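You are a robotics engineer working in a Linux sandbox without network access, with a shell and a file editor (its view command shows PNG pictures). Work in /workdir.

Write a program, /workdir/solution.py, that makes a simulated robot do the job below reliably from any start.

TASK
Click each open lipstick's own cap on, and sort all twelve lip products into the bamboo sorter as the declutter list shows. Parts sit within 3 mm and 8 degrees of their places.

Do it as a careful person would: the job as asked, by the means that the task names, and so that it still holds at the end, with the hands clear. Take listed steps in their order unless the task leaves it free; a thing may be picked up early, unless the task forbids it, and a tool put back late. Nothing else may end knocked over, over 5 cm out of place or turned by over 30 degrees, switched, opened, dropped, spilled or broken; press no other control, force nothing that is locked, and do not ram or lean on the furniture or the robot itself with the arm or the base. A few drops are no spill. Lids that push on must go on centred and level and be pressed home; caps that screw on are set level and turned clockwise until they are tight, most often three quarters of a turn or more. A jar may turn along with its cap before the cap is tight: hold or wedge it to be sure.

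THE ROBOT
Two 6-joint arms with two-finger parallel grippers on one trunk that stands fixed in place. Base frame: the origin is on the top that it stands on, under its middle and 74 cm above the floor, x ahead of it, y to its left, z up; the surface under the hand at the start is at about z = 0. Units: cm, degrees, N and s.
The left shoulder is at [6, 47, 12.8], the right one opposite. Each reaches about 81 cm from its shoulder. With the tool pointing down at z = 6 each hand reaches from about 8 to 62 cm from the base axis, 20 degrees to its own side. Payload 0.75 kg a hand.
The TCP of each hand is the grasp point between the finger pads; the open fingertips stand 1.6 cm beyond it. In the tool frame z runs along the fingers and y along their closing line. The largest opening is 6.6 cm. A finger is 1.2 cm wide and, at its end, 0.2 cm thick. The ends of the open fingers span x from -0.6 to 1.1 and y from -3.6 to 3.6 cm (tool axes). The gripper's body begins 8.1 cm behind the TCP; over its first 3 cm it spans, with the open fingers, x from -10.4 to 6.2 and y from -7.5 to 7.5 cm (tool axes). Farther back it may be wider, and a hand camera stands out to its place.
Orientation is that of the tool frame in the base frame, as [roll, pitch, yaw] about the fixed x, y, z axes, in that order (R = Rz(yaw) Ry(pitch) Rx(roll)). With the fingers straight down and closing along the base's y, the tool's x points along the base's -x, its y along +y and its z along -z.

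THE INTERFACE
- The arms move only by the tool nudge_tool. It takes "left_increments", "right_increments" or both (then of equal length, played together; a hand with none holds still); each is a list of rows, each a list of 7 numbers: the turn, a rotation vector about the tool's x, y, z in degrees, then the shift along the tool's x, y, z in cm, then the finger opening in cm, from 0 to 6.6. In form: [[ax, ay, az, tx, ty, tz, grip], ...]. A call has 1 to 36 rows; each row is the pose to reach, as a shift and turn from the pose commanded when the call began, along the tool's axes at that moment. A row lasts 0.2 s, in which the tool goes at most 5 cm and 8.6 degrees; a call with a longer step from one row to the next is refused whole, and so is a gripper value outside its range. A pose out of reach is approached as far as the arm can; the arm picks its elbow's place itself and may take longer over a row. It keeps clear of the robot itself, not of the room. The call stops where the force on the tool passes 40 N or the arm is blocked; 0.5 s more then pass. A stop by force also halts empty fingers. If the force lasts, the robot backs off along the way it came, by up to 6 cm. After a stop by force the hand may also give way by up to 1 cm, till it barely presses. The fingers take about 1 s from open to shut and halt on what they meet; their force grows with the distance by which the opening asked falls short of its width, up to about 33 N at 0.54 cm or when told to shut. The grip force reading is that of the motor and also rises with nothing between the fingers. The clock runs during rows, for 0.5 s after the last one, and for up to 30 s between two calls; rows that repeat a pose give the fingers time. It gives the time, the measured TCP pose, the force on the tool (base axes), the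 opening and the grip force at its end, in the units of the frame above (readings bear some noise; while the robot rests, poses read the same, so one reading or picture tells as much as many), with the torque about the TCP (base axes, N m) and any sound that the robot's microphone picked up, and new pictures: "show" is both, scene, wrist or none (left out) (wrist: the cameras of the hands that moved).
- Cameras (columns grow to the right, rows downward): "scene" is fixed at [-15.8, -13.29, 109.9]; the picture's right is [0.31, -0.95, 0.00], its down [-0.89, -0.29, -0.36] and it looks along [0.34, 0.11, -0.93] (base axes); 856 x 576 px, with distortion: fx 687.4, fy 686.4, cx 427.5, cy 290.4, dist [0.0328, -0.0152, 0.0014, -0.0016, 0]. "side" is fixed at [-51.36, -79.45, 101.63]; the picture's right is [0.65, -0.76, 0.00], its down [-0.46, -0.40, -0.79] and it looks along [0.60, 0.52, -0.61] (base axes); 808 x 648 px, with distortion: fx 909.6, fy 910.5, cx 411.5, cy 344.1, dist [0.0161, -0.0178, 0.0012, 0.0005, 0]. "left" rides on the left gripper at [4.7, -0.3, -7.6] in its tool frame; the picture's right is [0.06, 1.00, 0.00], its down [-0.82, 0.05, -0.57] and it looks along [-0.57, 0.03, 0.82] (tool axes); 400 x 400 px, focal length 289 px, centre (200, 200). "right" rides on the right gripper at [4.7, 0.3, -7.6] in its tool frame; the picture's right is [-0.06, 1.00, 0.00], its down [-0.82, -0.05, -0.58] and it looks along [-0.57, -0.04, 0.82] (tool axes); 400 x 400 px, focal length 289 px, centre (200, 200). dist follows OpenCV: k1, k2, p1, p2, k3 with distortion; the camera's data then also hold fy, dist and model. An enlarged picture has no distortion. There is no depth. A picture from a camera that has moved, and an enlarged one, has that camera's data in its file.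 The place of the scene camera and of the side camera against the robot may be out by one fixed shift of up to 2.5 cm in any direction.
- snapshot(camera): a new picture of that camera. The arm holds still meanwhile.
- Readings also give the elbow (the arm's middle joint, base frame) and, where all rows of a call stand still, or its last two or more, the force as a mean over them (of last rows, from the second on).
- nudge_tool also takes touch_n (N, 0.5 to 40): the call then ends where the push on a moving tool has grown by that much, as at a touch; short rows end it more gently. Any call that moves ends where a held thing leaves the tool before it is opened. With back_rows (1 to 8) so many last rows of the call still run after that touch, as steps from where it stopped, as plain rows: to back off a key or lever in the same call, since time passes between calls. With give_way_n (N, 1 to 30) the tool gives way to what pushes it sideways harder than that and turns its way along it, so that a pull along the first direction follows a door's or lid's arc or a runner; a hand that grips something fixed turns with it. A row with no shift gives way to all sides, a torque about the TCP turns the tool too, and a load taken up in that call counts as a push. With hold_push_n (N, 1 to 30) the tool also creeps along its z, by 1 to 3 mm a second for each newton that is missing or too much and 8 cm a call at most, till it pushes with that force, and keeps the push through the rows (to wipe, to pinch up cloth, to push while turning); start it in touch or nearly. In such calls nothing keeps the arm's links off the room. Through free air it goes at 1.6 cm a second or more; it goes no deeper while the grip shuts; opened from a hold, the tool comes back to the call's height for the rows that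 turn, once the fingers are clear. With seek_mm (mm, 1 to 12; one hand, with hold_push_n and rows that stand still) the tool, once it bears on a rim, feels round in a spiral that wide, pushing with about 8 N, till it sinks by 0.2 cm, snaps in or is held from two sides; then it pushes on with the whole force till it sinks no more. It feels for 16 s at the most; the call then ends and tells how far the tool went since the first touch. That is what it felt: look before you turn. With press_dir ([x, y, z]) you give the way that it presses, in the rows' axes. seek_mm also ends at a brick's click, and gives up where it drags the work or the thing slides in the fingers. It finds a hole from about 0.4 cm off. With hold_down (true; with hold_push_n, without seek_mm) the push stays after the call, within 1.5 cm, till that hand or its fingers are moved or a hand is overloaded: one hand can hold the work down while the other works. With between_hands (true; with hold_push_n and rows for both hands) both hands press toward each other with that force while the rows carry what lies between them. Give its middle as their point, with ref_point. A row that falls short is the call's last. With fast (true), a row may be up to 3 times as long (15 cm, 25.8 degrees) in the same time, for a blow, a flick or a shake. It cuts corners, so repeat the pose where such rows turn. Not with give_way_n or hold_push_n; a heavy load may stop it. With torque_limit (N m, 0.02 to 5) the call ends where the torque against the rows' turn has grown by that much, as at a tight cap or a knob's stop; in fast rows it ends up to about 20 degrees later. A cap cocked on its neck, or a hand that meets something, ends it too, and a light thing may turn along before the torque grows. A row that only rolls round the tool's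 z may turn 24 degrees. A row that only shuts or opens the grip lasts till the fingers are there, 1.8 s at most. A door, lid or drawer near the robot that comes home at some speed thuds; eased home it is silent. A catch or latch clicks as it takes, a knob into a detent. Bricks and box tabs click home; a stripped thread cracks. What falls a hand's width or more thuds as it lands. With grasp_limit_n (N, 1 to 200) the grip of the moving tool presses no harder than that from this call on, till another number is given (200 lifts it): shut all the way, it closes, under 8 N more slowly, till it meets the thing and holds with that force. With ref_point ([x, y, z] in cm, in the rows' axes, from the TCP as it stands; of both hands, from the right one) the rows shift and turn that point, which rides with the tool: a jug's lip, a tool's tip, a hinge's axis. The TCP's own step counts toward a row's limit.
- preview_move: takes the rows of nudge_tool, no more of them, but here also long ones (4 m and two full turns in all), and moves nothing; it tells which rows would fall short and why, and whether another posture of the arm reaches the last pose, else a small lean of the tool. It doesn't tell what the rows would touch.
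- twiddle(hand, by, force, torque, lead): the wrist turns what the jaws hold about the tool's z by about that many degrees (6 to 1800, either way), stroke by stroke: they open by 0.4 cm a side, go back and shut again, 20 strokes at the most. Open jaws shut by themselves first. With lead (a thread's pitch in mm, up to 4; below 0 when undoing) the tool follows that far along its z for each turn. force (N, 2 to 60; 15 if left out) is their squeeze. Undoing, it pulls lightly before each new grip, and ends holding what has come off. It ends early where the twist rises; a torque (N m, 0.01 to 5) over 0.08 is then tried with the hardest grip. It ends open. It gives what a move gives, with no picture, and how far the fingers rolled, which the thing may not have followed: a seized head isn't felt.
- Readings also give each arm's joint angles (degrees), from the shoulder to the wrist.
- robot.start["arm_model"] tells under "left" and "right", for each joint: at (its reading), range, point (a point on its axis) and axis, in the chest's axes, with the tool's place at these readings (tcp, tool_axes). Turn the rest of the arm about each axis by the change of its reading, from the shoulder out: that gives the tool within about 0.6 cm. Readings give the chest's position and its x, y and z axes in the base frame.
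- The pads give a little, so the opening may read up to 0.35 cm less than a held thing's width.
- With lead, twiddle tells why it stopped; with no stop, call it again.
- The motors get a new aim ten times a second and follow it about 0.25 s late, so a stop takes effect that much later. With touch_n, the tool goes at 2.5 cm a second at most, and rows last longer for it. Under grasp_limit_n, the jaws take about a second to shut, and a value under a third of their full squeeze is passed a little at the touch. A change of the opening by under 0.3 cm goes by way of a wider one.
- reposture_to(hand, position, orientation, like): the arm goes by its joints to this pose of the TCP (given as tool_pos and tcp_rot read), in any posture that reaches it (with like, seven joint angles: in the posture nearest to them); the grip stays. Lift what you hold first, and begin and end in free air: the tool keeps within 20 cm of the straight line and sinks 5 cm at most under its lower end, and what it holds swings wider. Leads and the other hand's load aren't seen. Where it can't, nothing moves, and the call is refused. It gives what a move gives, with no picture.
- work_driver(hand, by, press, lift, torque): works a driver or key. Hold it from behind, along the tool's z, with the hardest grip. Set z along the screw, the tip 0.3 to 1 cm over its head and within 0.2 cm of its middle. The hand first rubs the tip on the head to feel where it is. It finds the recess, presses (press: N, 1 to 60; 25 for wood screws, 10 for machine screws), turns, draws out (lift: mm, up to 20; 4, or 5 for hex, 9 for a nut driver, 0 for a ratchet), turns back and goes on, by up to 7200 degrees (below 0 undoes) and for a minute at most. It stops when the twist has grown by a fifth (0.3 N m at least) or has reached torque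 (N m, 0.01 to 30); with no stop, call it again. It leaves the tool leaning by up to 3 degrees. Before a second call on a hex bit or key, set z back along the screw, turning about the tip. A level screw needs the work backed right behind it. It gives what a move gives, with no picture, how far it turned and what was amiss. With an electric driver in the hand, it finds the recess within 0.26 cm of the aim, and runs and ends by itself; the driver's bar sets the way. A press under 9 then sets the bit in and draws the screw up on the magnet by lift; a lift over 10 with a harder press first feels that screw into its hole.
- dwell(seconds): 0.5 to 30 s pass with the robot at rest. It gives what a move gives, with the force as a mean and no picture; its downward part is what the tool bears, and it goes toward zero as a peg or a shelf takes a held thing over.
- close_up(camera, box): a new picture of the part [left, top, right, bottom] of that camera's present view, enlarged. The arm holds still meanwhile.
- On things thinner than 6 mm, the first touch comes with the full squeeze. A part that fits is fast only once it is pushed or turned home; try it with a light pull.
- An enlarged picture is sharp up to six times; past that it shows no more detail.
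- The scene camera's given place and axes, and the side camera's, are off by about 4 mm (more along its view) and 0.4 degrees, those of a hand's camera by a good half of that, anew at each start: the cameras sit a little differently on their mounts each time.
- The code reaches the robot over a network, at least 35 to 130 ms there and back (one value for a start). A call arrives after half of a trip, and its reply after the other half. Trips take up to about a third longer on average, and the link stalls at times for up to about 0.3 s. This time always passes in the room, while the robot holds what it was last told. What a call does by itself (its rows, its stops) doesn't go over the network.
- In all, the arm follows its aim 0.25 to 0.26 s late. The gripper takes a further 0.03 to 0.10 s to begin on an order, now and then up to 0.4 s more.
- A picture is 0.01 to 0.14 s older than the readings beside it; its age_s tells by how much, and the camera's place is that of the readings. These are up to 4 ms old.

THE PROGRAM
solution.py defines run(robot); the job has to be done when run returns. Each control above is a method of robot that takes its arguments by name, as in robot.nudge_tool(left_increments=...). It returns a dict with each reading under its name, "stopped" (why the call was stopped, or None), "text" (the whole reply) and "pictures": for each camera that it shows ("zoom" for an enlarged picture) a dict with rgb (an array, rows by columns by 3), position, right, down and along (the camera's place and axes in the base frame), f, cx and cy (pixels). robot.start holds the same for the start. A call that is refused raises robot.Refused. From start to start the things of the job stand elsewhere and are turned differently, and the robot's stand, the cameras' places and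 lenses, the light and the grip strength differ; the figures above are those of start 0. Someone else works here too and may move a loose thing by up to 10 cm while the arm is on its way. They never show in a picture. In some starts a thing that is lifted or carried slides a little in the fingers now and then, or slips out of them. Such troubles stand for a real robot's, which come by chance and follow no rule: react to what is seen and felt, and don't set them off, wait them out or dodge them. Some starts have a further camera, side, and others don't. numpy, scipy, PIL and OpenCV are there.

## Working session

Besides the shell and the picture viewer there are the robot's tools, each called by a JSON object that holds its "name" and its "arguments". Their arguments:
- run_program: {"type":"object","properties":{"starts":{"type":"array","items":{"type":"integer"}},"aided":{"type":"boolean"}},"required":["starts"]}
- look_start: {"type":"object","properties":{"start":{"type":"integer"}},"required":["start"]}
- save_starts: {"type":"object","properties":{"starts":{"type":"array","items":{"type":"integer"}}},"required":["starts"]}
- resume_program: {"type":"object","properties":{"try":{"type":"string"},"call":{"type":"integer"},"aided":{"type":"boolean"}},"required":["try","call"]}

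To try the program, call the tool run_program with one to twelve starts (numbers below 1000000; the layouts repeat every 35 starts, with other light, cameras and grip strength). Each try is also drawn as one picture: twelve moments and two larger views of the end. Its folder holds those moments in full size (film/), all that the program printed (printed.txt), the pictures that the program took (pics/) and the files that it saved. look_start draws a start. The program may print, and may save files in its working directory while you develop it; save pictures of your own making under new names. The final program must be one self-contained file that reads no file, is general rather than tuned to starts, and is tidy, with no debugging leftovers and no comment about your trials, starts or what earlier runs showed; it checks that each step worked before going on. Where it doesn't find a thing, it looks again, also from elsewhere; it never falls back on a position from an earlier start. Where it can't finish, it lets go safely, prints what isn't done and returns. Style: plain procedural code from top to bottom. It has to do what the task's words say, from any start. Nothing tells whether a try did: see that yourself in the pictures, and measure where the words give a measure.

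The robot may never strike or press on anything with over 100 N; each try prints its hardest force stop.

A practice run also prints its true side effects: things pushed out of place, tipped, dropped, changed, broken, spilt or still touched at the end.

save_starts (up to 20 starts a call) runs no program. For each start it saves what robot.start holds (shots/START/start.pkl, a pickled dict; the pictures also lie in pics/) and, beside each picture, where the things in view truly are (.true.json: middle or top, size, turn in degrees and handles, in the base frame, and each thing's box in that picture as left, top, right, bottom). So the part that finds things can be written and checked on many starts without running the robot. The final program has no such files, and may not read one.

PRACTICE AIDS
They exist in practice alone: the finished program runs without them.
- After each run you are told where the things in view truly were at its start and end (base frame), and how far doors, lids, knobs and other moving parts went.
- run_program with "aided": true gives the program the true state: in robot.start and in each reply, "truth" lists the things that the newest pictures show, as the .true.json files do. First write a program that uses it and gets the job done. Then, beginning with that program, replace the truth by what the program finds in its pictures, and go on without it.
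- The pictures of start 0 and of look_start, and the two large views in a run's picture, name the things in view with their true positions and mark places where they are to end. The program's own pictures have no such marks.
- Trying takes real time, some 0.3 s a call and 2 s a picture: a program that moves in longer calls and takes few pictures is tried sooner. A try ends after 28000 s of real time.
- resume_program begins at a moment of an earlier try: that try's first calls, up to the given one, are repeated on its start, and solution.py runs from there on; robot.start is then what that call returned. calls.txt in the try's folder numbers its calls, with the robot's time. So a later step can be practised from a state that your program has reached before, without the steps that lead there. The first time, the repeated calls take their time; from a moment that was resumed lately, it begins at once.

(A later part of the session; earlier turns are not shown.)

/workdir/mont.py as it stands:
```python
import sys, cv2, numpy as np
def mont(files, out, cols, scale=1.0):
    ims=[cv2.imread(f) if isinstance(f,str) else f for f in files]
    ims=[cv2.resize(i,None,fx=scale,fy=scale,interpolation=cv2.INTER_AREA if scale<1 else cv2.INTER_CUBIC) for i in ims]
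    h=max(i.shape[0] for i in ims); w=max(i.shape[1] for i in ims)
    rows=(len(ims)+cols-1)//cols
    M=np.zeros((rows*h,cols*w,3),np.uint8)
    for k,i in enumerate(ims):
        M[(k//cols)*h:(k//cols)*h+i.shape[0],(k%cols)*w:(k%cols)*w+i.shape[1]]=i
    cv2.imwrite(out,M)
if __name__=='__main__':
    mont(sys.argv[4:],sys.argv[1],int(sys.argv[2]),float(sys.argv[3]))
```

```bash
cd /workdir; cat src/70*.py src/80*.py
```

```text
# ---------------------------------------------------------------------------
# Taking, setting down and capping
# ---------------------------------------------------------------------------

GRIP_FORCE = 22


def trace(*words):
    pass


def look_at(side, points=None):
    """A hand's picture, round these points if there are any, in which what the hand holds is masked."""
    view, held = hand_view(side, points), W['held'][side]
    if held:
        hide(view, casing(held['shape'], view['tool'] @ held['in_hand'], 0.08))
    return view


def casing(shape, T, margin):
    """Points round a thing whose hull just covers it."""
    if shape == 'gloss':
        return bounds(shape, T, margin)
    return carry(T, np.vstack([circle([0, 0, z], radius(shape) + margin, 16)[:, :3] for z in (-margin, HEIGHT[shape] + margin)]))


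def locate(side, thing, span):
    """Finds a thing anew with the hand's camera, within span of where it should be.

    With a wide span its colour must prove it; with a narrow one, just after it was seen or held, its outline will do.
    """
    shape, T = thing['shape'], thing['pose']
    view = look_at(side, bounds(shape, T, span + 0.8))
    prepare_search(view)
    steps = np.linspace(-span, span, 21 if span > 1 else 9)
    shifts = np.stack(np.meshgrid(steps, steps, 0), -1).reshape(-1, 3)
    centre = middle(shape, T)
    yaws = (0, -5, 5, 180, 175, 185) if shape == 'gloss' else (0,) if upright(T) else (0, -8, 8, -16, 16)
    starts = []
    for yaw in yaws:
        turned = pose(rz(yaw * DEG), centre) @ pose(np.eye(3), -centre) @ T
        scores = likeness(view, thing, turned, shifts) * (1 - 0.1 * (norm(shifts, axis=1) / span) ** 2)
        starts.append((scores.max(), shifted(turned, shifts[scores.argmax()])))
    fits = [fit_thing(view, shape, start, 0.15) for start in [T] + [start for _, start in sorted(starts, key=lambda item: -item[0])[:3]]]
    score, share, T = max(((likeness(view, thing, T)[0], share, T) for T, share, _ in fits), key=lambda fit: fit[0] + fit[1])
    trace('locate', thing, view, T, score, share)
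    if not (score > FAINT and share > 0.4 or span < 1 and share > 0.52):
        forget(thing)
        raise Setback(f"{thing['name']} is not where it was")
    thing['pose'] = T


def forget(thing):
    thing['refuted'].append(thing['pose'][:3, 3])
    thing['pose'] = None


def fit_held(view, thing, widely):
    """The held thing's pose in the picture, near where it was or anywhere between the fingers, and the share on edges."""
    frame = view['tool'] @ pose(np.eye(3), GRIP)
    before = inv(frame) @ view['tool'] @ thing['in_hand']
    starts = [frame @ twist([0, angle, 0, shift, 0, 0]) @ before
              for angle, shift in ((0, 0), (-2.5, 0), (2.5, 0), (0, -0.15), (0, 0.15), (-2, -0.13), (2, 0.13))]
    if widely:
        steps, found = np.arange(-1.8, 1.9, 0.15), []
        shifts = np.stack(np.meshgrid(steps, 0, steps), -1).reshape(-1, 3) @ frame[:3, :3].T
        for angle in (0, -7, 7, -14, 14, -22, 22, -32, 32, -45, 45):
            swung = frame @ twist([0, angle, 0, 0, 0, 0]) @ before
            scores = likeness(view, thing, swung, shifts)
            found.append((scores.max() + (angle == 0), shifted(swung, shifts[scores.argmax()])))
        starts[1:] = [start for _, start in sorted(found, key=lambda item: -item[0])[:6]]
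    fits = [fit_shape(view, thing['shape'], start, frame, [0.7, 3, 0.7, 0.2, 0.06, 0.2], 0.15) for start in starts]

    def merit(fit):
        T, share, count = fit
        change = untwist(inv(frame) @ T @ inv(before))
        explained = (share - 0.3) * min(1.2, count / (fits[0][2] + 1))
        return (likeness(view, thing, T)[0] + snugness(view, thing, T) + 1.5 * explained
                - 0.005 * norm(change[:3]) - 0.02 * min(norm(change[:3]), 3) - 0.1 * norm(change[3:]))

    return max(fits, key=merit)[:2]


def sight_held(side):
    """Finds how the thing sits in the fingers. It may have slid or swung in them."""
    thing = W['held'][side]
    if not gripping(side):
        raise Setback(f"{thing['name']} is not in the fingers")
    for margin, enough in ((0.7, 0.64), (2.5, 1.1), (0.7, 0.4)):
        view = hand_view(side, bounds(thing['shape'], tool(side) @ thing['in_hand'], margin))
        prepare_search(view)
        T, share = fit_held(view, thing, margin > 1)
        trace('held', thing, view, T, likeness(view, thing, T)[0], share)
        if share > enough or margin > 1:
            thing['in_hand'] = inv(view['tool']) @ T
        if share > enough:
            return
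    raise Setback(f"{thing['name']} cannot be made out in the fingers")


def nearest_pose(side, poses):
    return max(poses, key=lambda T: np.trace(T[:3, :3].T @ tool(side)[:3, :3]))


def take(side, thing, hold, start):
    """Picks a thing up with the planned hold, and lifts it clear."""
    shape, opening = thing['shape'], approach_opening(thing['shape'])
    W['opening'][side] = opening
    travel(side, within_reach(side, drawn_back(start, TRAVEL_HEIGHT + 1 - start[2, 3])))
    above = GRIP_DEPTH[shape] + 1.5 if upright(thing['pose']) else 2.6
    locate(side, thing, 1.4)
    goal = nearest_pose(side, spun(shape, thing['pose'], hold))
    if crowding(side, goal, opening - 0.2, (thing,)) == np.inf:
        raise Setback(f"the hand does not fit round {thing['name']} as planned")
    swing(side, [within_reach(side, T) for T in straight(tool(side), shifted(goal, (above + 0.5) * UP))])
    locate(side, thing, 0.5)
    target = carry(nearest_pose(side, spun(shape, thing['pose'], hold)), GRIP)
    if not close_in(side, GRIP, target + above * UP, 0.12):
        raise Setback(f"the {side} hand does not get to {thing['name']}")
    for _ in range(2):
        if offset_from(side, GRIP, target)[2] < -0.15:
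            sink(side, GRIP, target, -offset_from(side, GRIP, target)[2])
    trace('grip', offset_from(side, GRIP, target), untwist(inv(goal) @ tool(side))[:3])
    if norm(offset_from(side, GRIP, target)) > 0.45:
        raise Setback(f"the {side} hand does not get down to {thing['name']}")
    set_opening(side, 0, grasp_limit_n=GRIP_FORCE)
    trace('width', W['width'][side])
    in_hand = inv(tool(side)) @ thing['pose']
    if not -0.45 < W['width'][side] - gripped_width(shape, in_hand) < 0.3:
        set_opening(side, opening)
        raise Setback(f"the fingers did not close on {thing['name']}")
    in_hand[1, 3] -= carry(in_hand, carry(inv(in_hand), GRIP) * [shape == 'gloss', 0, 1])[1]  # the fingers centre it
    thing.update(in_hand=in_hand, pose=None, refuted=[], fumbles=0)
    W['held'][side] = thing
    lift(side, 3.0)
    sight_held(side)


def gripped_width(shape, in_hand):
    if shape == 'gloss':
        return 2 * radius(shape)
    heights, radii, _ = zip(*PROFILES[shape])
    return 2 * np.interp(carry(inv(in_hand), GRIP)[2] - 0.6, heights, radii)


def gripping(side):
    return W['width'][side] > 0.6


def carry_over(side, goal, height, spared=(), ahead=0.0):
    """Brings the held thing, turned as it is to be, to that height over its goal, or so far ahead of there."""
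    thing = W['held'][side]
    for attempt in range(5):
        turn = correction(thing['shape'], tool(side) @ thing['in_hand'], goal)
        if attempt == 0 or norm(turn) > 5:
            cost, T = best_release(side, thing, inv(thing['in_hand']), goal, spared)
            if cost == np.inf:
                raise Setback(f"{thing['name']} cannot be brought to its place as it is held")
            offset = height * UP - ahead * unit(T[:3, 0] * [1, 1, 0])
            travel(side, within_reach(side, shifted(T, offset)))
        elif norm(turn * ([0.6, 0.6, 2.2] if thing['shape'] == 'gloss' else 1)) < 1.5 or attempt > 2:
            return
        else:
            T = pose(twist([*turn, 0, 0, 0])[:3, :3] @ (tool(side) @ thing['in_hand'])[:3, :3], goal[:3, 3] + offset)
            T = within_reach(side, T @ inv(thing['in_hand']))
            top = within_reach(side, shifted(T, 1.5 * UP))
            swing(side, [*straight(tool(side), top), top, *straight(top, T, 0.7)])
        sight_held(side)
        trace('askew', correction(thing['shape'], tool(side) @ thing['in_hand'], goal))
    raise Setback(f"{thing['name']} keeps swinging in the fingers")


def correction(shape, now, goal):
    """The turn, as a rotation vector in degrees, that a thing lacks to sit as at its goal."""
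    if shape == 'gloss':
        return min((untwist(goal @ flat(0, 0, spin) @ inv(now))[:3] for spin in (0, 180)), key=norm)
    return np.cross(now[:3, 2], goal[:3, 2]) / DEG


def sight_hollow(side, goal):
    """The goal in the sorter or rack, as this arm sees it from here."""
    name = 'sorter' if ground(goal[:3, 3]) == SORTER_TOP else 'rack'
    mouth = goal[:3, 3] * [1, 1, 0] + ground(goal[:3, 3]) * UP
    view = look_at(side, mouth + CORNERS * [6, 6, 0])
    for thing in W['things']:
        if thing['pose'] is not None and norm(thing['pose'][:3, 3] - mouth) < 20:
            hide(view, casing(thing['shape'], thing['pose'], 0.15))
    outline = placed(pose(np.eye(3), -mouth) @ W[name], FIXTURES[name][0](0.15))
    outline = outline[norm(outline[:, :3], axis=1) < 11]
    start = pose(np.eye(3), mouth)
    x, share, count, _ = fit_edges(view, lambda x: drawn(view, placed(start @ twist(x), outline)), [0.1, 0.1, 0.5, 0.3, 0.3, 0.05],
                                   np.geomspace(0.4 * view['scale'], 2.5, 6))
    trace('hollow', view, placed(start @ twist(x), outline), x, share, count)
    if share < 0.4 or count < 40:
        raise Setback(f'the {name} is not where it was')
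    return start @ twist(x) @ inv(start) @ goal


def askew(side, goal):
    """By how many degrees the held thing is turned against its goal."""
    thing = W['held'][side]
    return norm(correction(thing['shape'], tool(side) @ thing['in_hand'], goal))


def line_up(side, goal, height, tolerance):
    """Brings the foot of the held thing to that height over the goal. Tells whether it is there, and has not slid meanwhile."""
    thing, point = W['held'][side], goal[:3, 3] + height * UP
    for _ in range(4):
        foot = thing['in_hand'][:3, 3]
        arrived = close_in(side, foot, point, tolerance)
        sight_held(side)
        trace('lined up', offset_from(side, thing['in_hand'][:3, 3], point), askew(side, goal))
        if askew(side, goal) > 4.5:
            break
        if arrived and norm((tool(side)[:3, :3] @ (thing['in_hand'][:3, 3] - foot)) * [1, 1, 0.25]) < tolerance:
            return True
    return False


def foot_offset(side, goal):
    return offset_from(side, W['held'][side]['in_hand'][:3, 3], goal[:3, 3])


def push_down(side, goal, beyond, firmness):
    """Sinks the held thing to a little beyond the goal, till it clicks or strays, or till the command leads it by firmness.

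    Gives the height that is left.
    """
    lead, clicks, height = 0.0, W['clicks'], -foot_offset(side, goal)[2]
    while height + beyond > 0.07 and lead < firmness and W['clicks'] == clicks:
        depth = min(0.5, max(height + 0.03, 0.25))
        sink(side, W['held'][side]['in_hand'][:3, 3], goal[:3, 3], depth)
        before, height = height, -foot_offset(side, goal)[2]
        lead = max(0.0, lead + 0.85 * depth - (before - height))
        trace('push', foot_offset(side, goal), lead)
        if lead > 0.15 and norm(foot_offset(side, goal)[:2]) > 0.5:
            break
    return height


def let_go(side, T):
    """Opens the fingers, notes the thing at T, and draws the hand up off it."""
    thing, W['held'][side] = W['held'][side], None
    thing['pose'] = T
    set_opening(side, approach_opening(thing['shape']) - 0.3)
    clear = drawn_back(tool(side), min(GRIP_DEPTH[thing['shape']], 2.5) + 2.2)
    swing(side, [within_reach(side, T) for T in straight(tool(side), clear, 0.8)])


def set_down(side, goal):
    """Puts the held thing on the table or into a hollow, and checks that it stays there."""
    thing, depth = W['held'][side], max(0, ground(goal[:3, 3]) - goal[2, 3])
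    for _ in range(4):
        carry_over(side, goal, depth + 2.0)
        aim = sight_hollow(side, goal) if sunk(goal) else goal
        if not line_up(side, aim, depth + 0.6, 0.08 if sunk(goal) else 0.3):
            continue
        if sunk(goal):
            aim = sight_hollow(side, goal)
            if norm(foot_offset(side, aim)[:2]) > 0.13 and not line_up(side, aim, depth + 0.6, 0.08):
                continue
        height = push_down(side, aim, -0.1, 0.45) if sunk(goal) else push_down(side, aim, 0.15, 0.3)
        sight_held(side)
        trace('down', foot_offset(side, aim), askew(side, aim))
        height = (height - foot_offset(side, aim)[2]) / 2
        if height < max(0.45 * depth, 0.35 if sunk(goal) else 0.6) and askew(side, aim) < (7 if sunk(goal) else 4):
            let_go(side, aim if sunk(goal) else shifted(aim, -foot_offset(side, aim) * [1, 1, 0]))
            return locate(side, thing, 0.5 if sunk(goal) else 0.9)
        lift(side, max(1.0, depth + 1.5 - height))
        sight_held(side)
    raise Setback(f"{thing['name']} does not go into its place")


def click_on(side, lipstick):
    """Puts the held cap over its lipstick and presses it home."""
    cap, length = lipstick['cap'], HEIGHT[lipstick['shape']] - CAP_SEAT[lipstick['shape']]
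    for _ in range(4):
        ahead = max(0, 12 * cap['in_hand'][0, 2])  # a cap held leaning toward the camera hides what is right under it
        carry_over(side, cap_seat(lipstick), length + 2.2, (lipstick,), ahead)
        locate(side, lipstick, 1.2)
        if not line_up(side, cap_seat(lipstick), length + 0.6, 0.07):
            continue
        if ahead < 1:
            locate(side, lipstick, 0.3)
        seat, clicks = cap_seat(lipstick), W['clicks']
        if norm(foot_offset(side, seat)[:2]) > 0.12 and not line_up(side, seat, length + 0.6, 0.07):
            continue
        height = push_down(side, seat, 0.5, 0.7)
        if W['clicks'] > clicks and height < 0.8:
            push_down(side, seat, 0.1, 0.1)
            lipstick.update(pose=shifted(lipstick['pose'], -foot_offset(side, seat) * [0.5, 0.5, 0]), shape=lipstick['kind'])
            W['things'] = [thing for thing in W['things'] if thing is not cap]
            let_go(side, None)
            return locate(side, lipstick, 0.5)
        lift(side, length + 2.0 - height)
        sight_held(side)
    raise Setback(f"{cap['name']} does not click on")


def put_away(side):
    """Lowers whatever the hand holds onto a free part of the table till it touches, and lets go."""
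    thing = W['held'][side]
    foot = inv(thing['in_hand'])
    releases = (best_release(side, thing, foot, place, ()) for place in standing_places(thing) + lying_places(thing))
    T = next((T for cost, T in releases if cost < np.inf and not sunk(T @ thing['in_hand'])), None)
    if T is None:
        spot = free_spots(thing, tucked(side, 0, 25)[:2, 3], 4.0)[0]
        T = tool_pose(spot + 2 * UP, azimuth(spot - SHOULDER[side]), 0)
    travel(side, within_reach(side, shifted(T, 4 * UP)))
    push_down(side, T @ thing['in_hand'], 0.0, 0.3)
    let_go(side, None)


def do_step(place, lipstick, thing):
    """Takes a thing, unless it is in hand already, and brings it to its place or onto its lipstick."""
    if place is None:
        return put_away(holder(thing))
    plan = plan_move(thing, place, (lipstick,) if lipstick else ())
    trace('plan', thing, *plan, place)
    _, side, hold, start = plan
    try:
        park(SIDES[side == 'left'])
        if hold is not None:
            take(side, thing, hold, start)
        if lipstick:
            click_on(side, lipstick)
        else:
            set_down(side, place)
    except Setback:
        thing['setbacks'] += 1
        thing['fumbles'] += 1
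        thing['tried'] += [] if hold is None else [(side, hold)]
        raise


# ---------------------------------------------------------------------------
# The job
# ---------------------------------------------------------------------------

def begin(robot):
    pictures = robot.start['pictures']
    W.update(robot=robot, read={}, width={}, things=[], clicks=0, table_colours={}, opening=dict.fromkeys(SIDES, OPEN),
             held=dict.fromkeys(SIDES), sightings={side: [] for side in SIDES},
             calibration={side: np.zeros(len(CALIBRATION_SPREAD)) for side in SIDES})
    remember(robot.start)
    W['aim'] = dict(W['read'])
    W['mount'] = {side: inv(W['read'][side]) @ given_pose(pictures[side]) for side in SIDES}
    W['room_pose'] = {camera: given_pose(pictures[camera]) for camera in ('scene', 'side') if camera in pictures}
    W['lens'] = {camera: {'f': picture['f'], 'centre': np.array([picture['cx'], picture['cy']]),
                          'size': np.array(picture['rgb'].shape[1::-1])} for camera, picture in pictures.items()}
    for side in SIDES:
        anchor(side)
        swing(side, [parked(side)])


def table_view(camera):
    return room_view(camera, [[x, y, z] for x in (-4, 66) for y in (-60, 60) for z in (0, 7)], 16)


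def find_fixtures():
    view = room_view('scene')
    view['pose'], W['sorter'] = place_room_camera(view, search_fixture(view, 'sorter')[0])
    W['room_pose']['scene'] = view['pose']
    for name in ('rack', 'tray', 'list'):
        W[name] = search_fixture(view, name)[0]
    view = table_view('scene')
    view['pose'], W['sorter'] = place_room_camera(view, W['sorter'])
    W['room_pose']['scene'], W['table'] = view['pose'], W['sorter']
    for name in ('rack', 'tray', 'list'):
        W[name] = fit_fixture(view, name, W[name], 6)[0]
    note_colour_cast(view)
    return view


def calibrate_arm(side):
    """Looks at the sorter from several postures, to learn where hand and camera truly are."""
    sign, found = 1 if side == 'left' else -1, 0
    W['opening'][side] = 4.0
    for u, v, z, heading, tilt in ((-3, 14, 18, 80, 5), (-6, 11, 15, 35, 0), (1, 10, 15, 125, -5),
                                   (-2, 17, 14, 85, 25), (5, 24, 16, 105, 10), (-9, 13, 20, 10, 0), (-9, -2, 14, 60, 15)):
        T = tool_pose(carry(W['sorter'], [u, sign * v, z]), -sign * heading, tilt)
        if strain(side, T) == np.inf or crowding(side, T, 4.0, ()) > 0:
            continue
        travel(side, T)
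        view = hand_view(side)
        if found < 2:
            sight_fingers(view)
            view['pose'] = tool(side) @ camera_on_tool(side)
        found += sight_fixture(view, 'sorter', 4 if found else 11)
        note_colour_cast(dict(view, pose=tool(side) @ camera_on_tool(side)))
        trace('calibration', side, found, W['calibration'][side])
    if side == 'left':
        for heading, shift in ((10, (-4, 0, 17)), (-70, (-1, 4, 17))):
            T = tool_pose(W['rack'][:3, 3] + shift, heading, 0)
            if strain(side, T) < np.inf and crowding(side, T, 4.0, ()) == 0:
                travel(side, T)
                found += sight_fixture(hand_view(side), 'rack', 4)
                trace('calibration', side, found, W['calibration'][side])
    park(side)


def missing():
    return [thing for thing in W['things'] if not known(thing)]


def search_with_hands():
    """Looks for missing things with the hands' cameras, from above all parts of the table."""
    for side, (bearing, reach) in itertools.product(SIDES, ((10, 24), (45, 24), (85, 24), (85, 40), (50, 42), (15, 42))):
        bearing *= -1 if side == 'left' else 1
        T = tool_pose(tucked(side, bearing, reach, 21)[:3, 3], bearing, -12)
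        if missing() and strain(side, T) < np.inf and crowding(side, T, OPEN, ()) < np.inf:
            park(SIDES[side == 'left'])
            W['opening'][side] = 0 if W['held'][side] else OPEN
            travel(side, T)
            find_things(look_at(side), missing())
            trace('found', side, bearing, reach)


def survey():
    """Checks that everything is where it is thought to be, and finds what is not."""
    for side in SIDES:
        park(side)
    view = table_view('scene')
    for name in FIXTURES:
        T, share = fit_fixture(view, name, W[name], 6)
        W[name] = T if share > 0.5 else max((T, share + 0.1), search_fixture(view, name), key=lambda fit: fit[1])[0]
        trace('fixture', name, share, W[name][:2, 3])
    prepare_search(view)
    nearby = np.array([[x, y, 0] for x in (-0.2, 0, 0.2) for y in (-0.2, 0, 0.2)])
    for thing in W['things']:
        if thing['pose'] is not None:
            thing['score'] = likeness(view, thing, thing['pose'], nearby).max()
            if thing['score'] < 0.8 * FAINT:
                thing['pose'] = None
    trace('checked', view)
    if missing():
        find_things(view, missing())
        trace('found', 'scene')
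        search_with_hands()


def regroup():
    """After a setback: makes sure of what each hand holds."""
    for side in SIDES:
        anchor(side)
        if W['held'][side] and not gripping(side):
            W['held'][side] = None
        if W['held'][side]:
            lift(side, max(0.5, TRAVEL_HEIGHT - carry(tool(side), loaded_hand(side))[:, 2].min()))
            try:
                sight_held(side)
            except Setback:
                put_away(side)
        else:
            set_opening(side, max(W['opening'][side], W['width'][side] + 0.6))


def set_up():
    view = find_fixtures()
    read_list(view)
    find_things(view, W['things'])
    trace('found', 'scene')
    for side in SIDES:
        calibrate_arm(side)
    search_with_hands()


def work():
    """Takes step after step, till a fresh look at the table shows nothing more that can be done."""
    upset = surveyed = False
    for _ in range(60):
        try:
            if upset:
                regroup()
                survey()
                upset, surveyed = False, True
            trace('step')
            place, lipstick, thing = choose_step()
            if thing:
                surveyed = False
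                do_step(place, lipstick, thing)
            elif surveyed:
                return
            else:
                upset = True
        except (Setback, W['robot'].Refused) as setback:
            print('Setback:', setback)
            trace('setback', setback)
            upset = True


def finish():
    """Lets go of anything still held, draws both hands back and tells what is not done."""
    for side in SIDES:
        try:
            if W['held'][side]:
                put_away(side)
            park(side)
        except (Setback, W['robot'].Refused) as setback:
            print(f'The {side} hand is not clear:', setback)
    undone = [thing for thing in W['things'] if 'cap' not in thing['shape'] and not is_sorted(thing)]
    for thing in undone:
        print('Not done:', thing['name'], 'is not', 'sorted' if thing['shape'] == thing['kind'] else 'capped and not sorted')
    if W['things'] and not undone:
        print('All six caps are on and all twelve products are in the sorter.')


def run(robot):
    begin(robot)
    set_up()
    work()
    finish()
```

```bash
cd /workdir; ls runs | tail -20; ls runs/027_start5 | head -30; cat lg.sh dm.py offl.py
```

```text
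012_start4
012_start7
013_start0
014_start0
015_start0
016_start0
017_start0
018_start0
019_start0
020_start0
021_start0
022_start0
023_start0
024_start0
025_start0
026_start0
027_start1
027_start3
027_start5
027_start6
calls.txt
d
film.png
joints.txt
log.txt
printed.txt
s121.pkl
s152.pkl
s181.pkl
s211.pkl
s239.pkl
s266.pkl
s289.pkl
s316.pkl
s340.pkl
s368.pkl
s389.pkl
s416.pkl
s447.pkl
s476.pkl
s48.pkl
s504.pkl
s533.pkl
s554.pkl
s587.pkl
s615.pkl
s643.pkl
s717.pkl
s748.pkl
s762.pkl
#!/bin/bash
# lg.sh RUN START FROM TO : log lines
awk -F'[][|]' -v a=$3 -v b=$4 '$2>=a && $2<=b' runs/$(printf %03d $1)_start$2/log.txt | grep -v "fixture\|checked\|found" | cut -c1-150
import sys,glob,cv2
from mont import mont
# dm.py RUN START n n-m ...   (or several groups separated by /)
fs=[]
for g in ' '.join(sys.argv[1:]).split(' / '):
    a=g.split();r=f'runs/{int(a[0]):03d}_start{a[1]}';al=sorted(glob.glob(r+'/d/[0-9]*.jpg'))
    for x in a[2:]:
        lo,hi=(x.split('-')*2)[:2];fs+=[f for f in al if int(lo)<=int(f[-8:-4])<=int(hi)]
print(len(fs));mont(fs[:20],'v/a.png',5,1)
import os,sys
os.makedirs('/tmp/o',exist_ok=True);os.chdir('/tmp/o');sys.path.insert(0,'/workdir')
from exp import *
import exp
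exp.LOG=sys.stdout
def load(p): W.update(pickle.load(open('/workdir/runs/'+p,'rb'))[1])
def desc(p):
    cost,side,hold,start=p
    return 'none' if hold is None else f'{cost:.1f} {side} tilt {np.arcsin(hold[0,2])/DEG:.0f} hd {azimuth(-start[:,0]):.0f}'
```

```bash
cd /workdir; ./lg.sh 27 5 643 720; python3 dm.py 27 5 650-690
```

```text
[643|1894] locate sand 0.45 0.83 [40.04  6.08  1.01] moved [ 0.08  0.03 -0.  ]
[643|1894] == plan tangerine 2.69 left tilt 30.00 heading -12.04 [35.34 37.99  8.96] -> [39.95 -6.72  0.8 ]
[645|1902] locate tangerine 0.98 0.69 [35.51 37.94  0.7 ] moved [-0.01 -0.01 -0.  ]
[647|1904] locate tangerine 0.97 0.71 [35.46 37.94  0.7 ] moved [-0.05  0.   -0.  ]
[650|1911] grip [-0.   -0.08 -0.01] [ 0.01 -0.09  0.05]
[651|1914] width 1.31
[653|1920] held tangerine 0.86 0.78 change [ 0.22  1.92 -0.14 -0.18  0.01  0.19]
[655|1937] held tangerine 0.83 0.78 change [-0.02 -0.24  0.    0.02 -0.01 -0.01]
[655|1937] askew [-0.4  -0.08  0.  ]
[656|1938] hollow [-0.01 -0.02 -0.66  0.15 -0.39  0.06] 0.81 63
[659|1947] held tangerine 0.82 0.78 change [ 0.02 -0.02 -0.02  0.   -0.   -0.  ]
[659|1947] lined up [-0.09 -0.04  0.08] 0.59
[660|1948] hollow [-0.03 -0.01 -0.45  0.15 -0.34  0.08] 0.78 69
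[661|1950] push [-0.11  0.07 -2.44] 0.17
[662|1953] push [-0.31  0.35 -2.4 ] 0.56
[663|1954] held tangerine 0.81 0.75 change [-0.12  2.2   0.06 -0.03  0.   -0.  ]
[663|1954] down [-0.21  0.17 -2.43] 1.65
[665|1959] held tangerine 0.83 0.76 change [-0.01 -0.13  0.02  0.   -0.   -0.  ]
[667|1969] held tangerine 0.84 0.75 change [ 0.1  -0.43 -0.07  0.04  0.   -0.04]
[667|1969] askew [-0.13  0.15  0.  ]
[668|1971] hollow [-0.03 -0.   -0.14  0.16 -0.35  0.04] 0.91 58
[671|1981] held tangerine 0.81 0.76 change [-0.09  0.43  0.05 -0.04 -0.    0.04]
[671|1981] lined up [-0.08  0.06 -0.1 ] 0.59
[672|1982] hollow [-0.01 -0.02 -0.32  0.19 -0.41  0.04] 0.79 61
[673|1985] push [-0.04  0.01 -2.47] 0.01
[674|1988] push [-0.23  0.31 -2.46] 0.42
[675|1990] push [-0.33  0.44 -2.47] 0.86
[676|1992] held tangerine 0.80 0.76 change [ 0.    2.84 -0.   -0.01  0.   -0.05]
[676|1992] down [-0.1   0.16 -2.48] 1.74
[678|1998] held tangerine 0.83 0.78 change [ 0.04 -1.03 -0.02  0.04 -0.   -0.04]
[680|2007] held tangerine 0.83 0.81 change [ 0.02  0.52 -0.01 -0.02  0.    0.03]
[680|2007] askew [-1.05 -0.5   0.  ]
[681|2009] hollow [-0.04  0.01 -0.13  0.15 -0.35  0.05] 0.88 51
[684|2017] held tangerine 0.81 0.72 change [-0.05  0.09  0.03  0.    0.   -0.  ]
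[684|2017] lined up [-0.04  0.01  0.03] 1.27
[685|2018] hollow [-0.02 -0.02 -0.55  0.15 -0.38  0.06] 0.80 56
[686|2021] push [-0.06  0.02 -2.49] 0.16
[687|2023] push [-0.23  0.24 -2.47] 0.58
[688|2024] held tangerine 0.81 0.79 change [-0.03 -1.13  0.03  0.16 -0.   -0.17]
[688|2024] down [-0.19  0.22 -2.51] 0.89
[690|2029] held tangerine 0.81 0.81 change [ 0.01  1.73 -0.02 -0.13  0.    0.14]
[692|2038] held tangerine 0.82 0.78 change [ 0.04 -0.23 -0.02  0.02  0.   -0.03]
[692|2038] askew [-0.4  -0.11  0.  ]
[693|2039] hollow [ 0.01 -0.02 -0.67  0.13 -0.42  0.04] 0.84 50
[696|2048] held tangerine 0.81 0.77 change [-0.07  0.49  0.05 -0.02 -0.    0.04]
[696|2048] lined up [-0.    0.02 -0.01] 0.88
[697|2050] hollow [ 0.02 -0.03 -0.79  0.17 -0.42  0.05] 0.77 52
[698|2052] push [ 0.    0.13 -2.51] 0.15
[699|2054] push [-0.1   0.27 -2.5 ] 0.56
[700|2056] held tangerine 0.82 0.77 change [ 0.04 -0.25 -0.02  0.01  0.   -0.03]
[700|2056] down [-0.1   0.3  -2.48] 0.21
[702|2062] held tangerine 0.82 0.78 change [ 0.03 -0.29 -0.02  0.01 -0.   -0.01]
[702|2062] setback the GIVE AWAY slim lipstick does not go into its place
[705|2072] held tangerine 0.84 0.80 change [ 0.04 -0.29 -0.03  0.02  0.   -0.04]
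[717|2117] == plan tangerine 0.28 left -> [39.98 -6.73  0.8 ]
[719|2138] held tangerine 0.81 0.81 change [-0.06  0.75  0.03 -0.03 -0.    0.06]
[719|2138] askew [-1.28 -0.59  0.  ]
[720|2139] hollow [ 0.03 -0.03 -0.85  0.12 -0.42  0.04] 0.87 54
19
```

View /workdir/v/a.png

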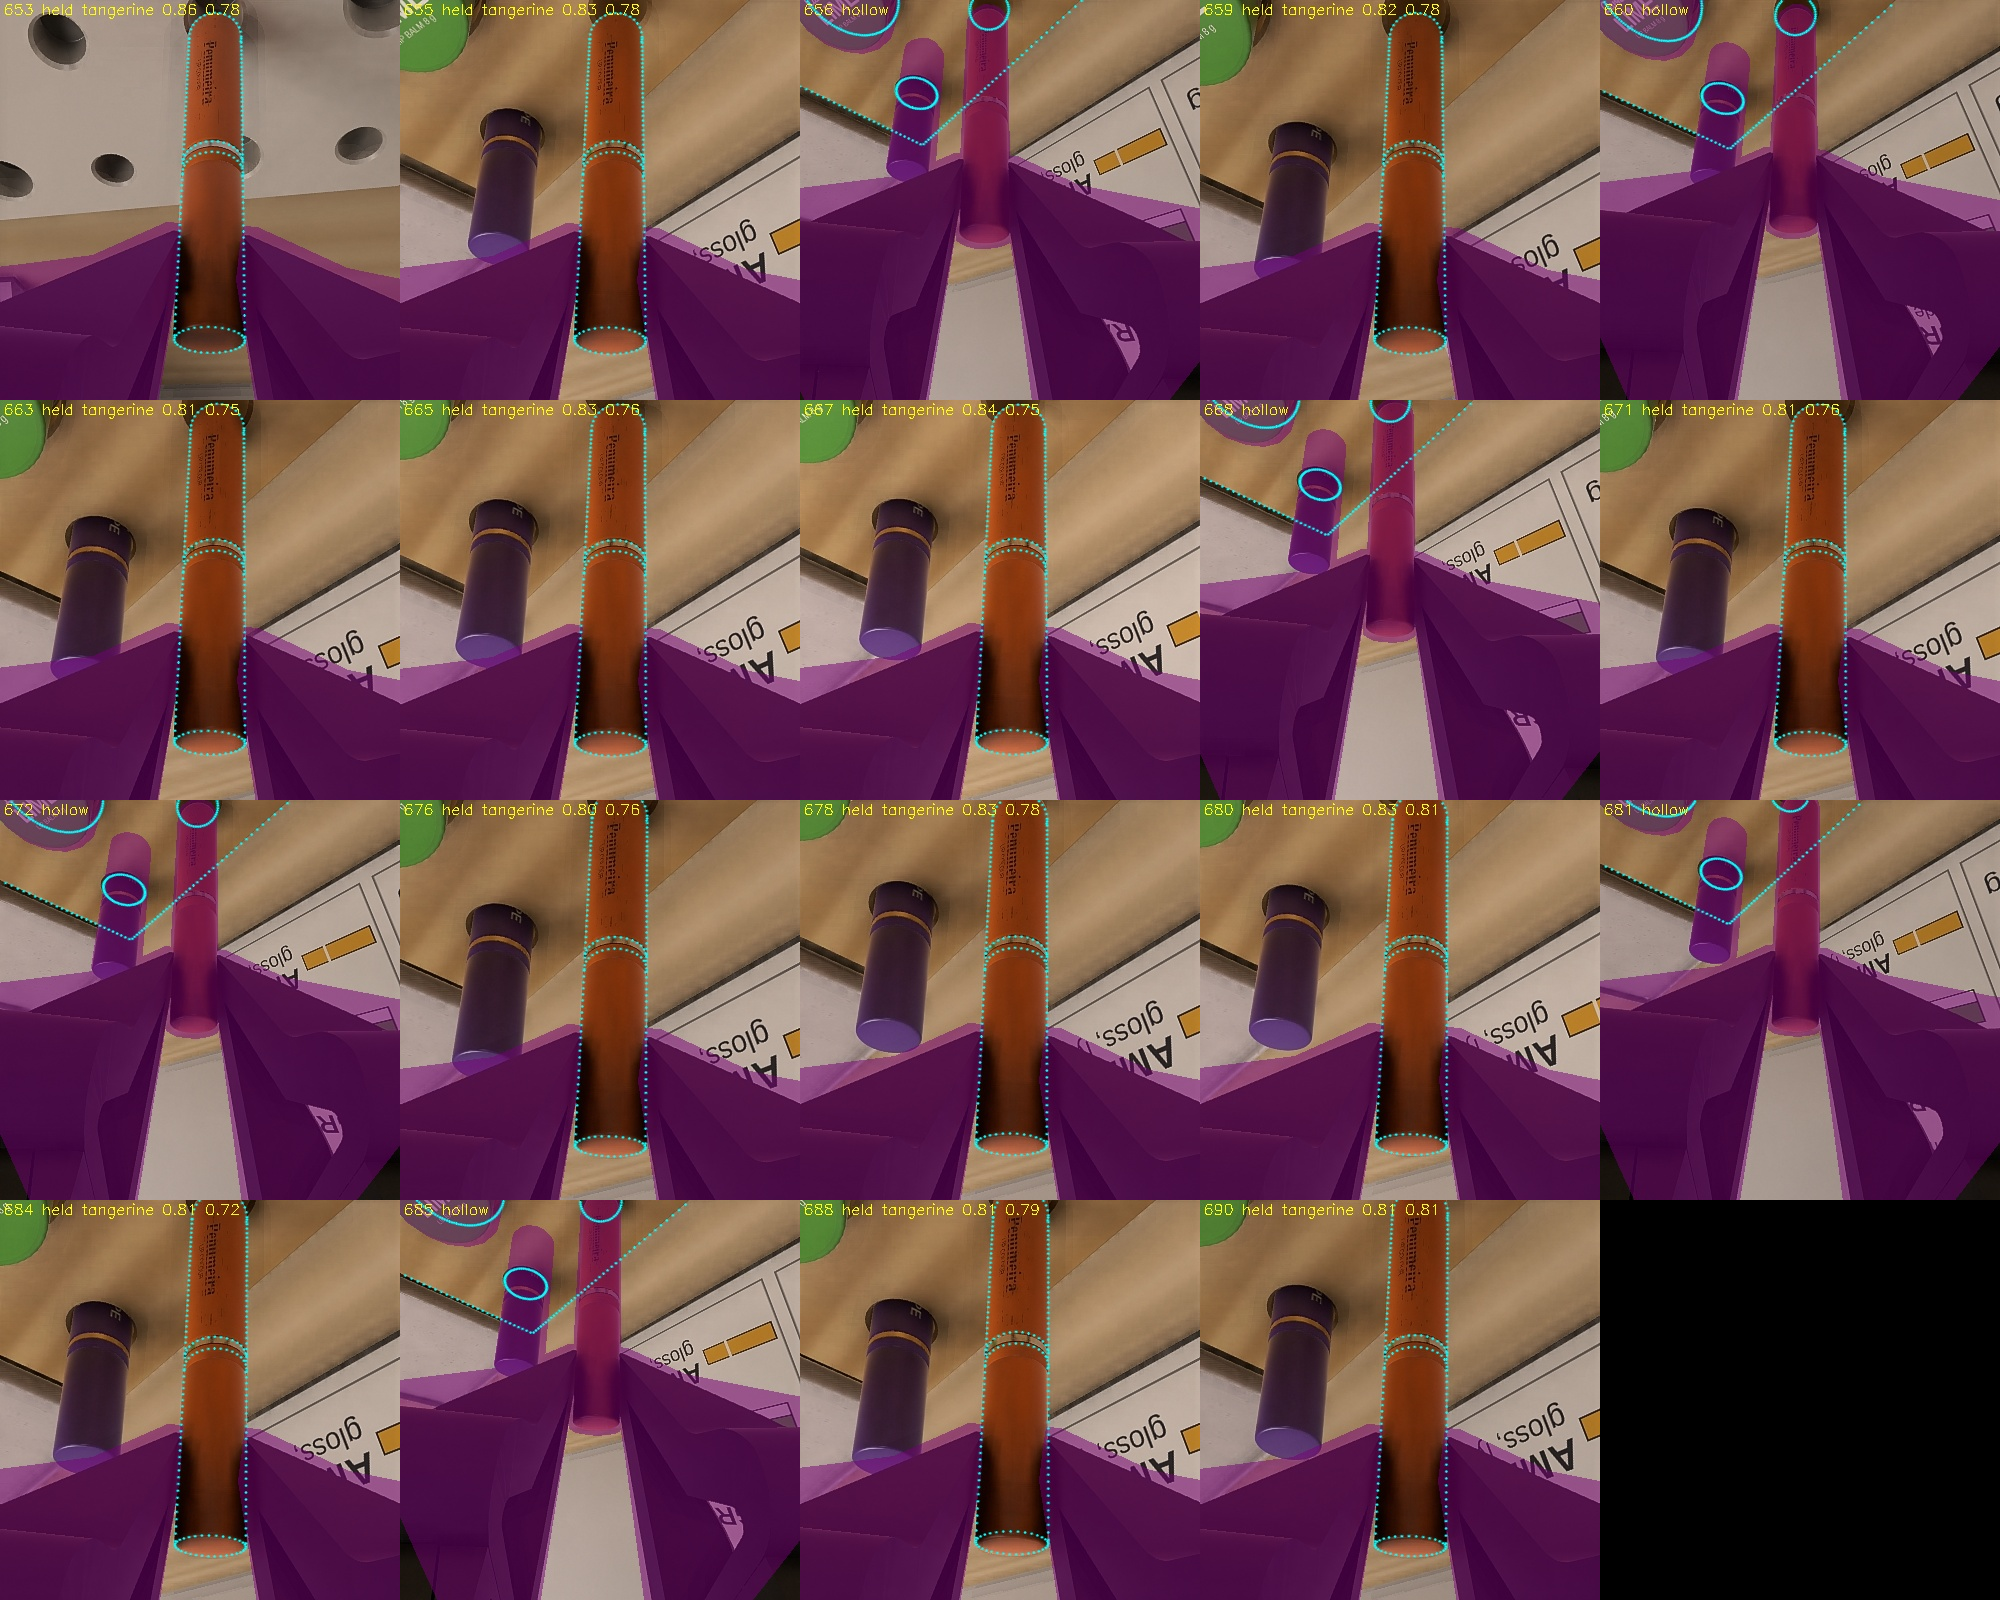

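```bash
cd /workdir; ./lg.sh 27 1 322 392; python3 dm.py 27 1 326-376
```

```text
[323|1029] locate amber 0.76 0.67 [ 55.54 -31.18   0.  ] moved [-0.17 -0.27  0.  ]
[325|1033] locate amber 0.69 0.59 [ 55.56 -31.15   0.  ] moved [0.02 0.03 0.  ]
[328|1039] grip [-0.01  0.02  0.02] [0.65 0.31 0.2 ]
[329|1042] width 1.62
[331|1046] held amber 0.65 0.79 change [ 0.36 -0.64 -0.4  -0.07  0.04 -0.17]
[334|1069] held amber 0.60 0.72 change [ 0.81  2.87  0.28  0.17  0.01 -0.2 ]
[334|1069] askew [3.68 0.78 0.53]
[336|1074] held amber 0.56 0.64 change [-0.99  1.16 -0.02 -0.18  0.01  0.16]
[336|1074] askew [ 1.6  -1.22 -0.24]
[337|1076] hollow [ 0.02  0.09 -0.22 -0.03  0.09 -0.04] 0.91 224
[340|1083] held amber 0.59 0.72 change [ 1.11  0.92 -0.45 -0.02 -0.    0.02]
[340|1083] lined up [-0.06 -0.09  0.03] 2.71
[341|1085] hollow [ 0.04  0.09 -0.23 -0.02  0.08 -0.04] 0.84 211
[342|1086] push [-0.01  0.01 -0.85] 0.06
[343|1088] push [-0.02  0.08 -0.42] 0.06
[344|1090] push [-0.04  0.08 -0.37] 0.39
[345|1091] push [-0.07  0.05 -0.35] 0.71
[346|1093] held amber 0.60 0.71 change [-0.18 -3.51  0.7   0.01 -0.01 -0.1 ]
[346|1093] down [-0.14 -0.14 -0.49] 1.09
[348|1097] held amber 0.59 0.63 change [ 0.73 -0.49 -0.05  0.01 -0.01 -0.04]
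[349|1100] held amber 0.54 0.75 change [ 0.18 -1.79 -0.25  0.46  0.02 -0.31]
[350|1105] held amber 0.55 0.69 change [ 0.16  0.29 -0.05  0.02 -0.01 -0.04]
[350|1105] setback the GIVE AWAY gloss cannot be brought to its place as it is held
[355|1116] held amber 0.47 0.60 change [-0.22 -1.63  0.13 -0.11 -0.01  0.27]
[356|1119] held amber 0.36 0.71 change [-0.02 -0.54  0.   -0.26 -0.01  0.33]
[357|1122] held amber 0.56 0.73 change [ 0.61  0.37 -0.16 -0.2  -0.    0.13]
[367|1160] == plan amber 1.02 right -> [30.55 -9.59  2.35]
[369|1182] held amber 0.64 0.73 change [-0.16 -0.73 -0.02  0.01  0.   -0.02]
[369|1182] askew [-0.05 -0.72 -0.32]
[370|1183] hollow [-0.01  0.09 -0.26 -0.02  0.08 -0.04] 0.90 251
[373|1191] held amber 0.61 0.70 change [ 0.03  1.01 -0.22 -0.02  0.01  0.  ]
[373|1191] lined up [ 0.05 -0.14 -0.02] 1.29
[374|1193] hollow [ 0.01  0.08 -0.19 -0.04  0.07 -0.06] 0.90 210
[377|1201] held amber 0.66 0.72 change [ 0.03  0.07  0.04  0.   -0.   -0.  ]
[377|1201] lined up [-0.05 -0.12  0.  ] 1.30
[378|1203] push [-0.03  0.02 -0.78] 0.00
[379|1204] push [-0.05  0.04 -0.51] 0.16
[380|1206] push [-0.11  0.07 -0.33] 0.41
[381|1207] push [-0.15  0.06 -0.33] 0.71
[382|1209] held amber 0.58 0.77 change [-0.11 -1.21  0.52  0.05 -0.02 -0.2 ]
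[382|1209] down [-0.16 -0.08 -0.52] 0.57
[384|1213] held amber 0.50 0.72 change [ 0.01 -1.74 -0.21  0.03  0.   -0.01]
[384|1213] setback the GIVE AWAY gloss cannot be brought to its place as it is held
[389|1225] held amber 0.38 0.61 change [ 0.15  0.16 -0.44 -0.01  0.01  0.21]
[390|1227] held amber 0.55 0.81 change [-0.51  4.78  0.01 -0.16  0.01  0.28]
[391|1230] held amber 0.58 0.78 change [-0.41 -0.99 -0.2   0.02  0.    0.04]
17
```

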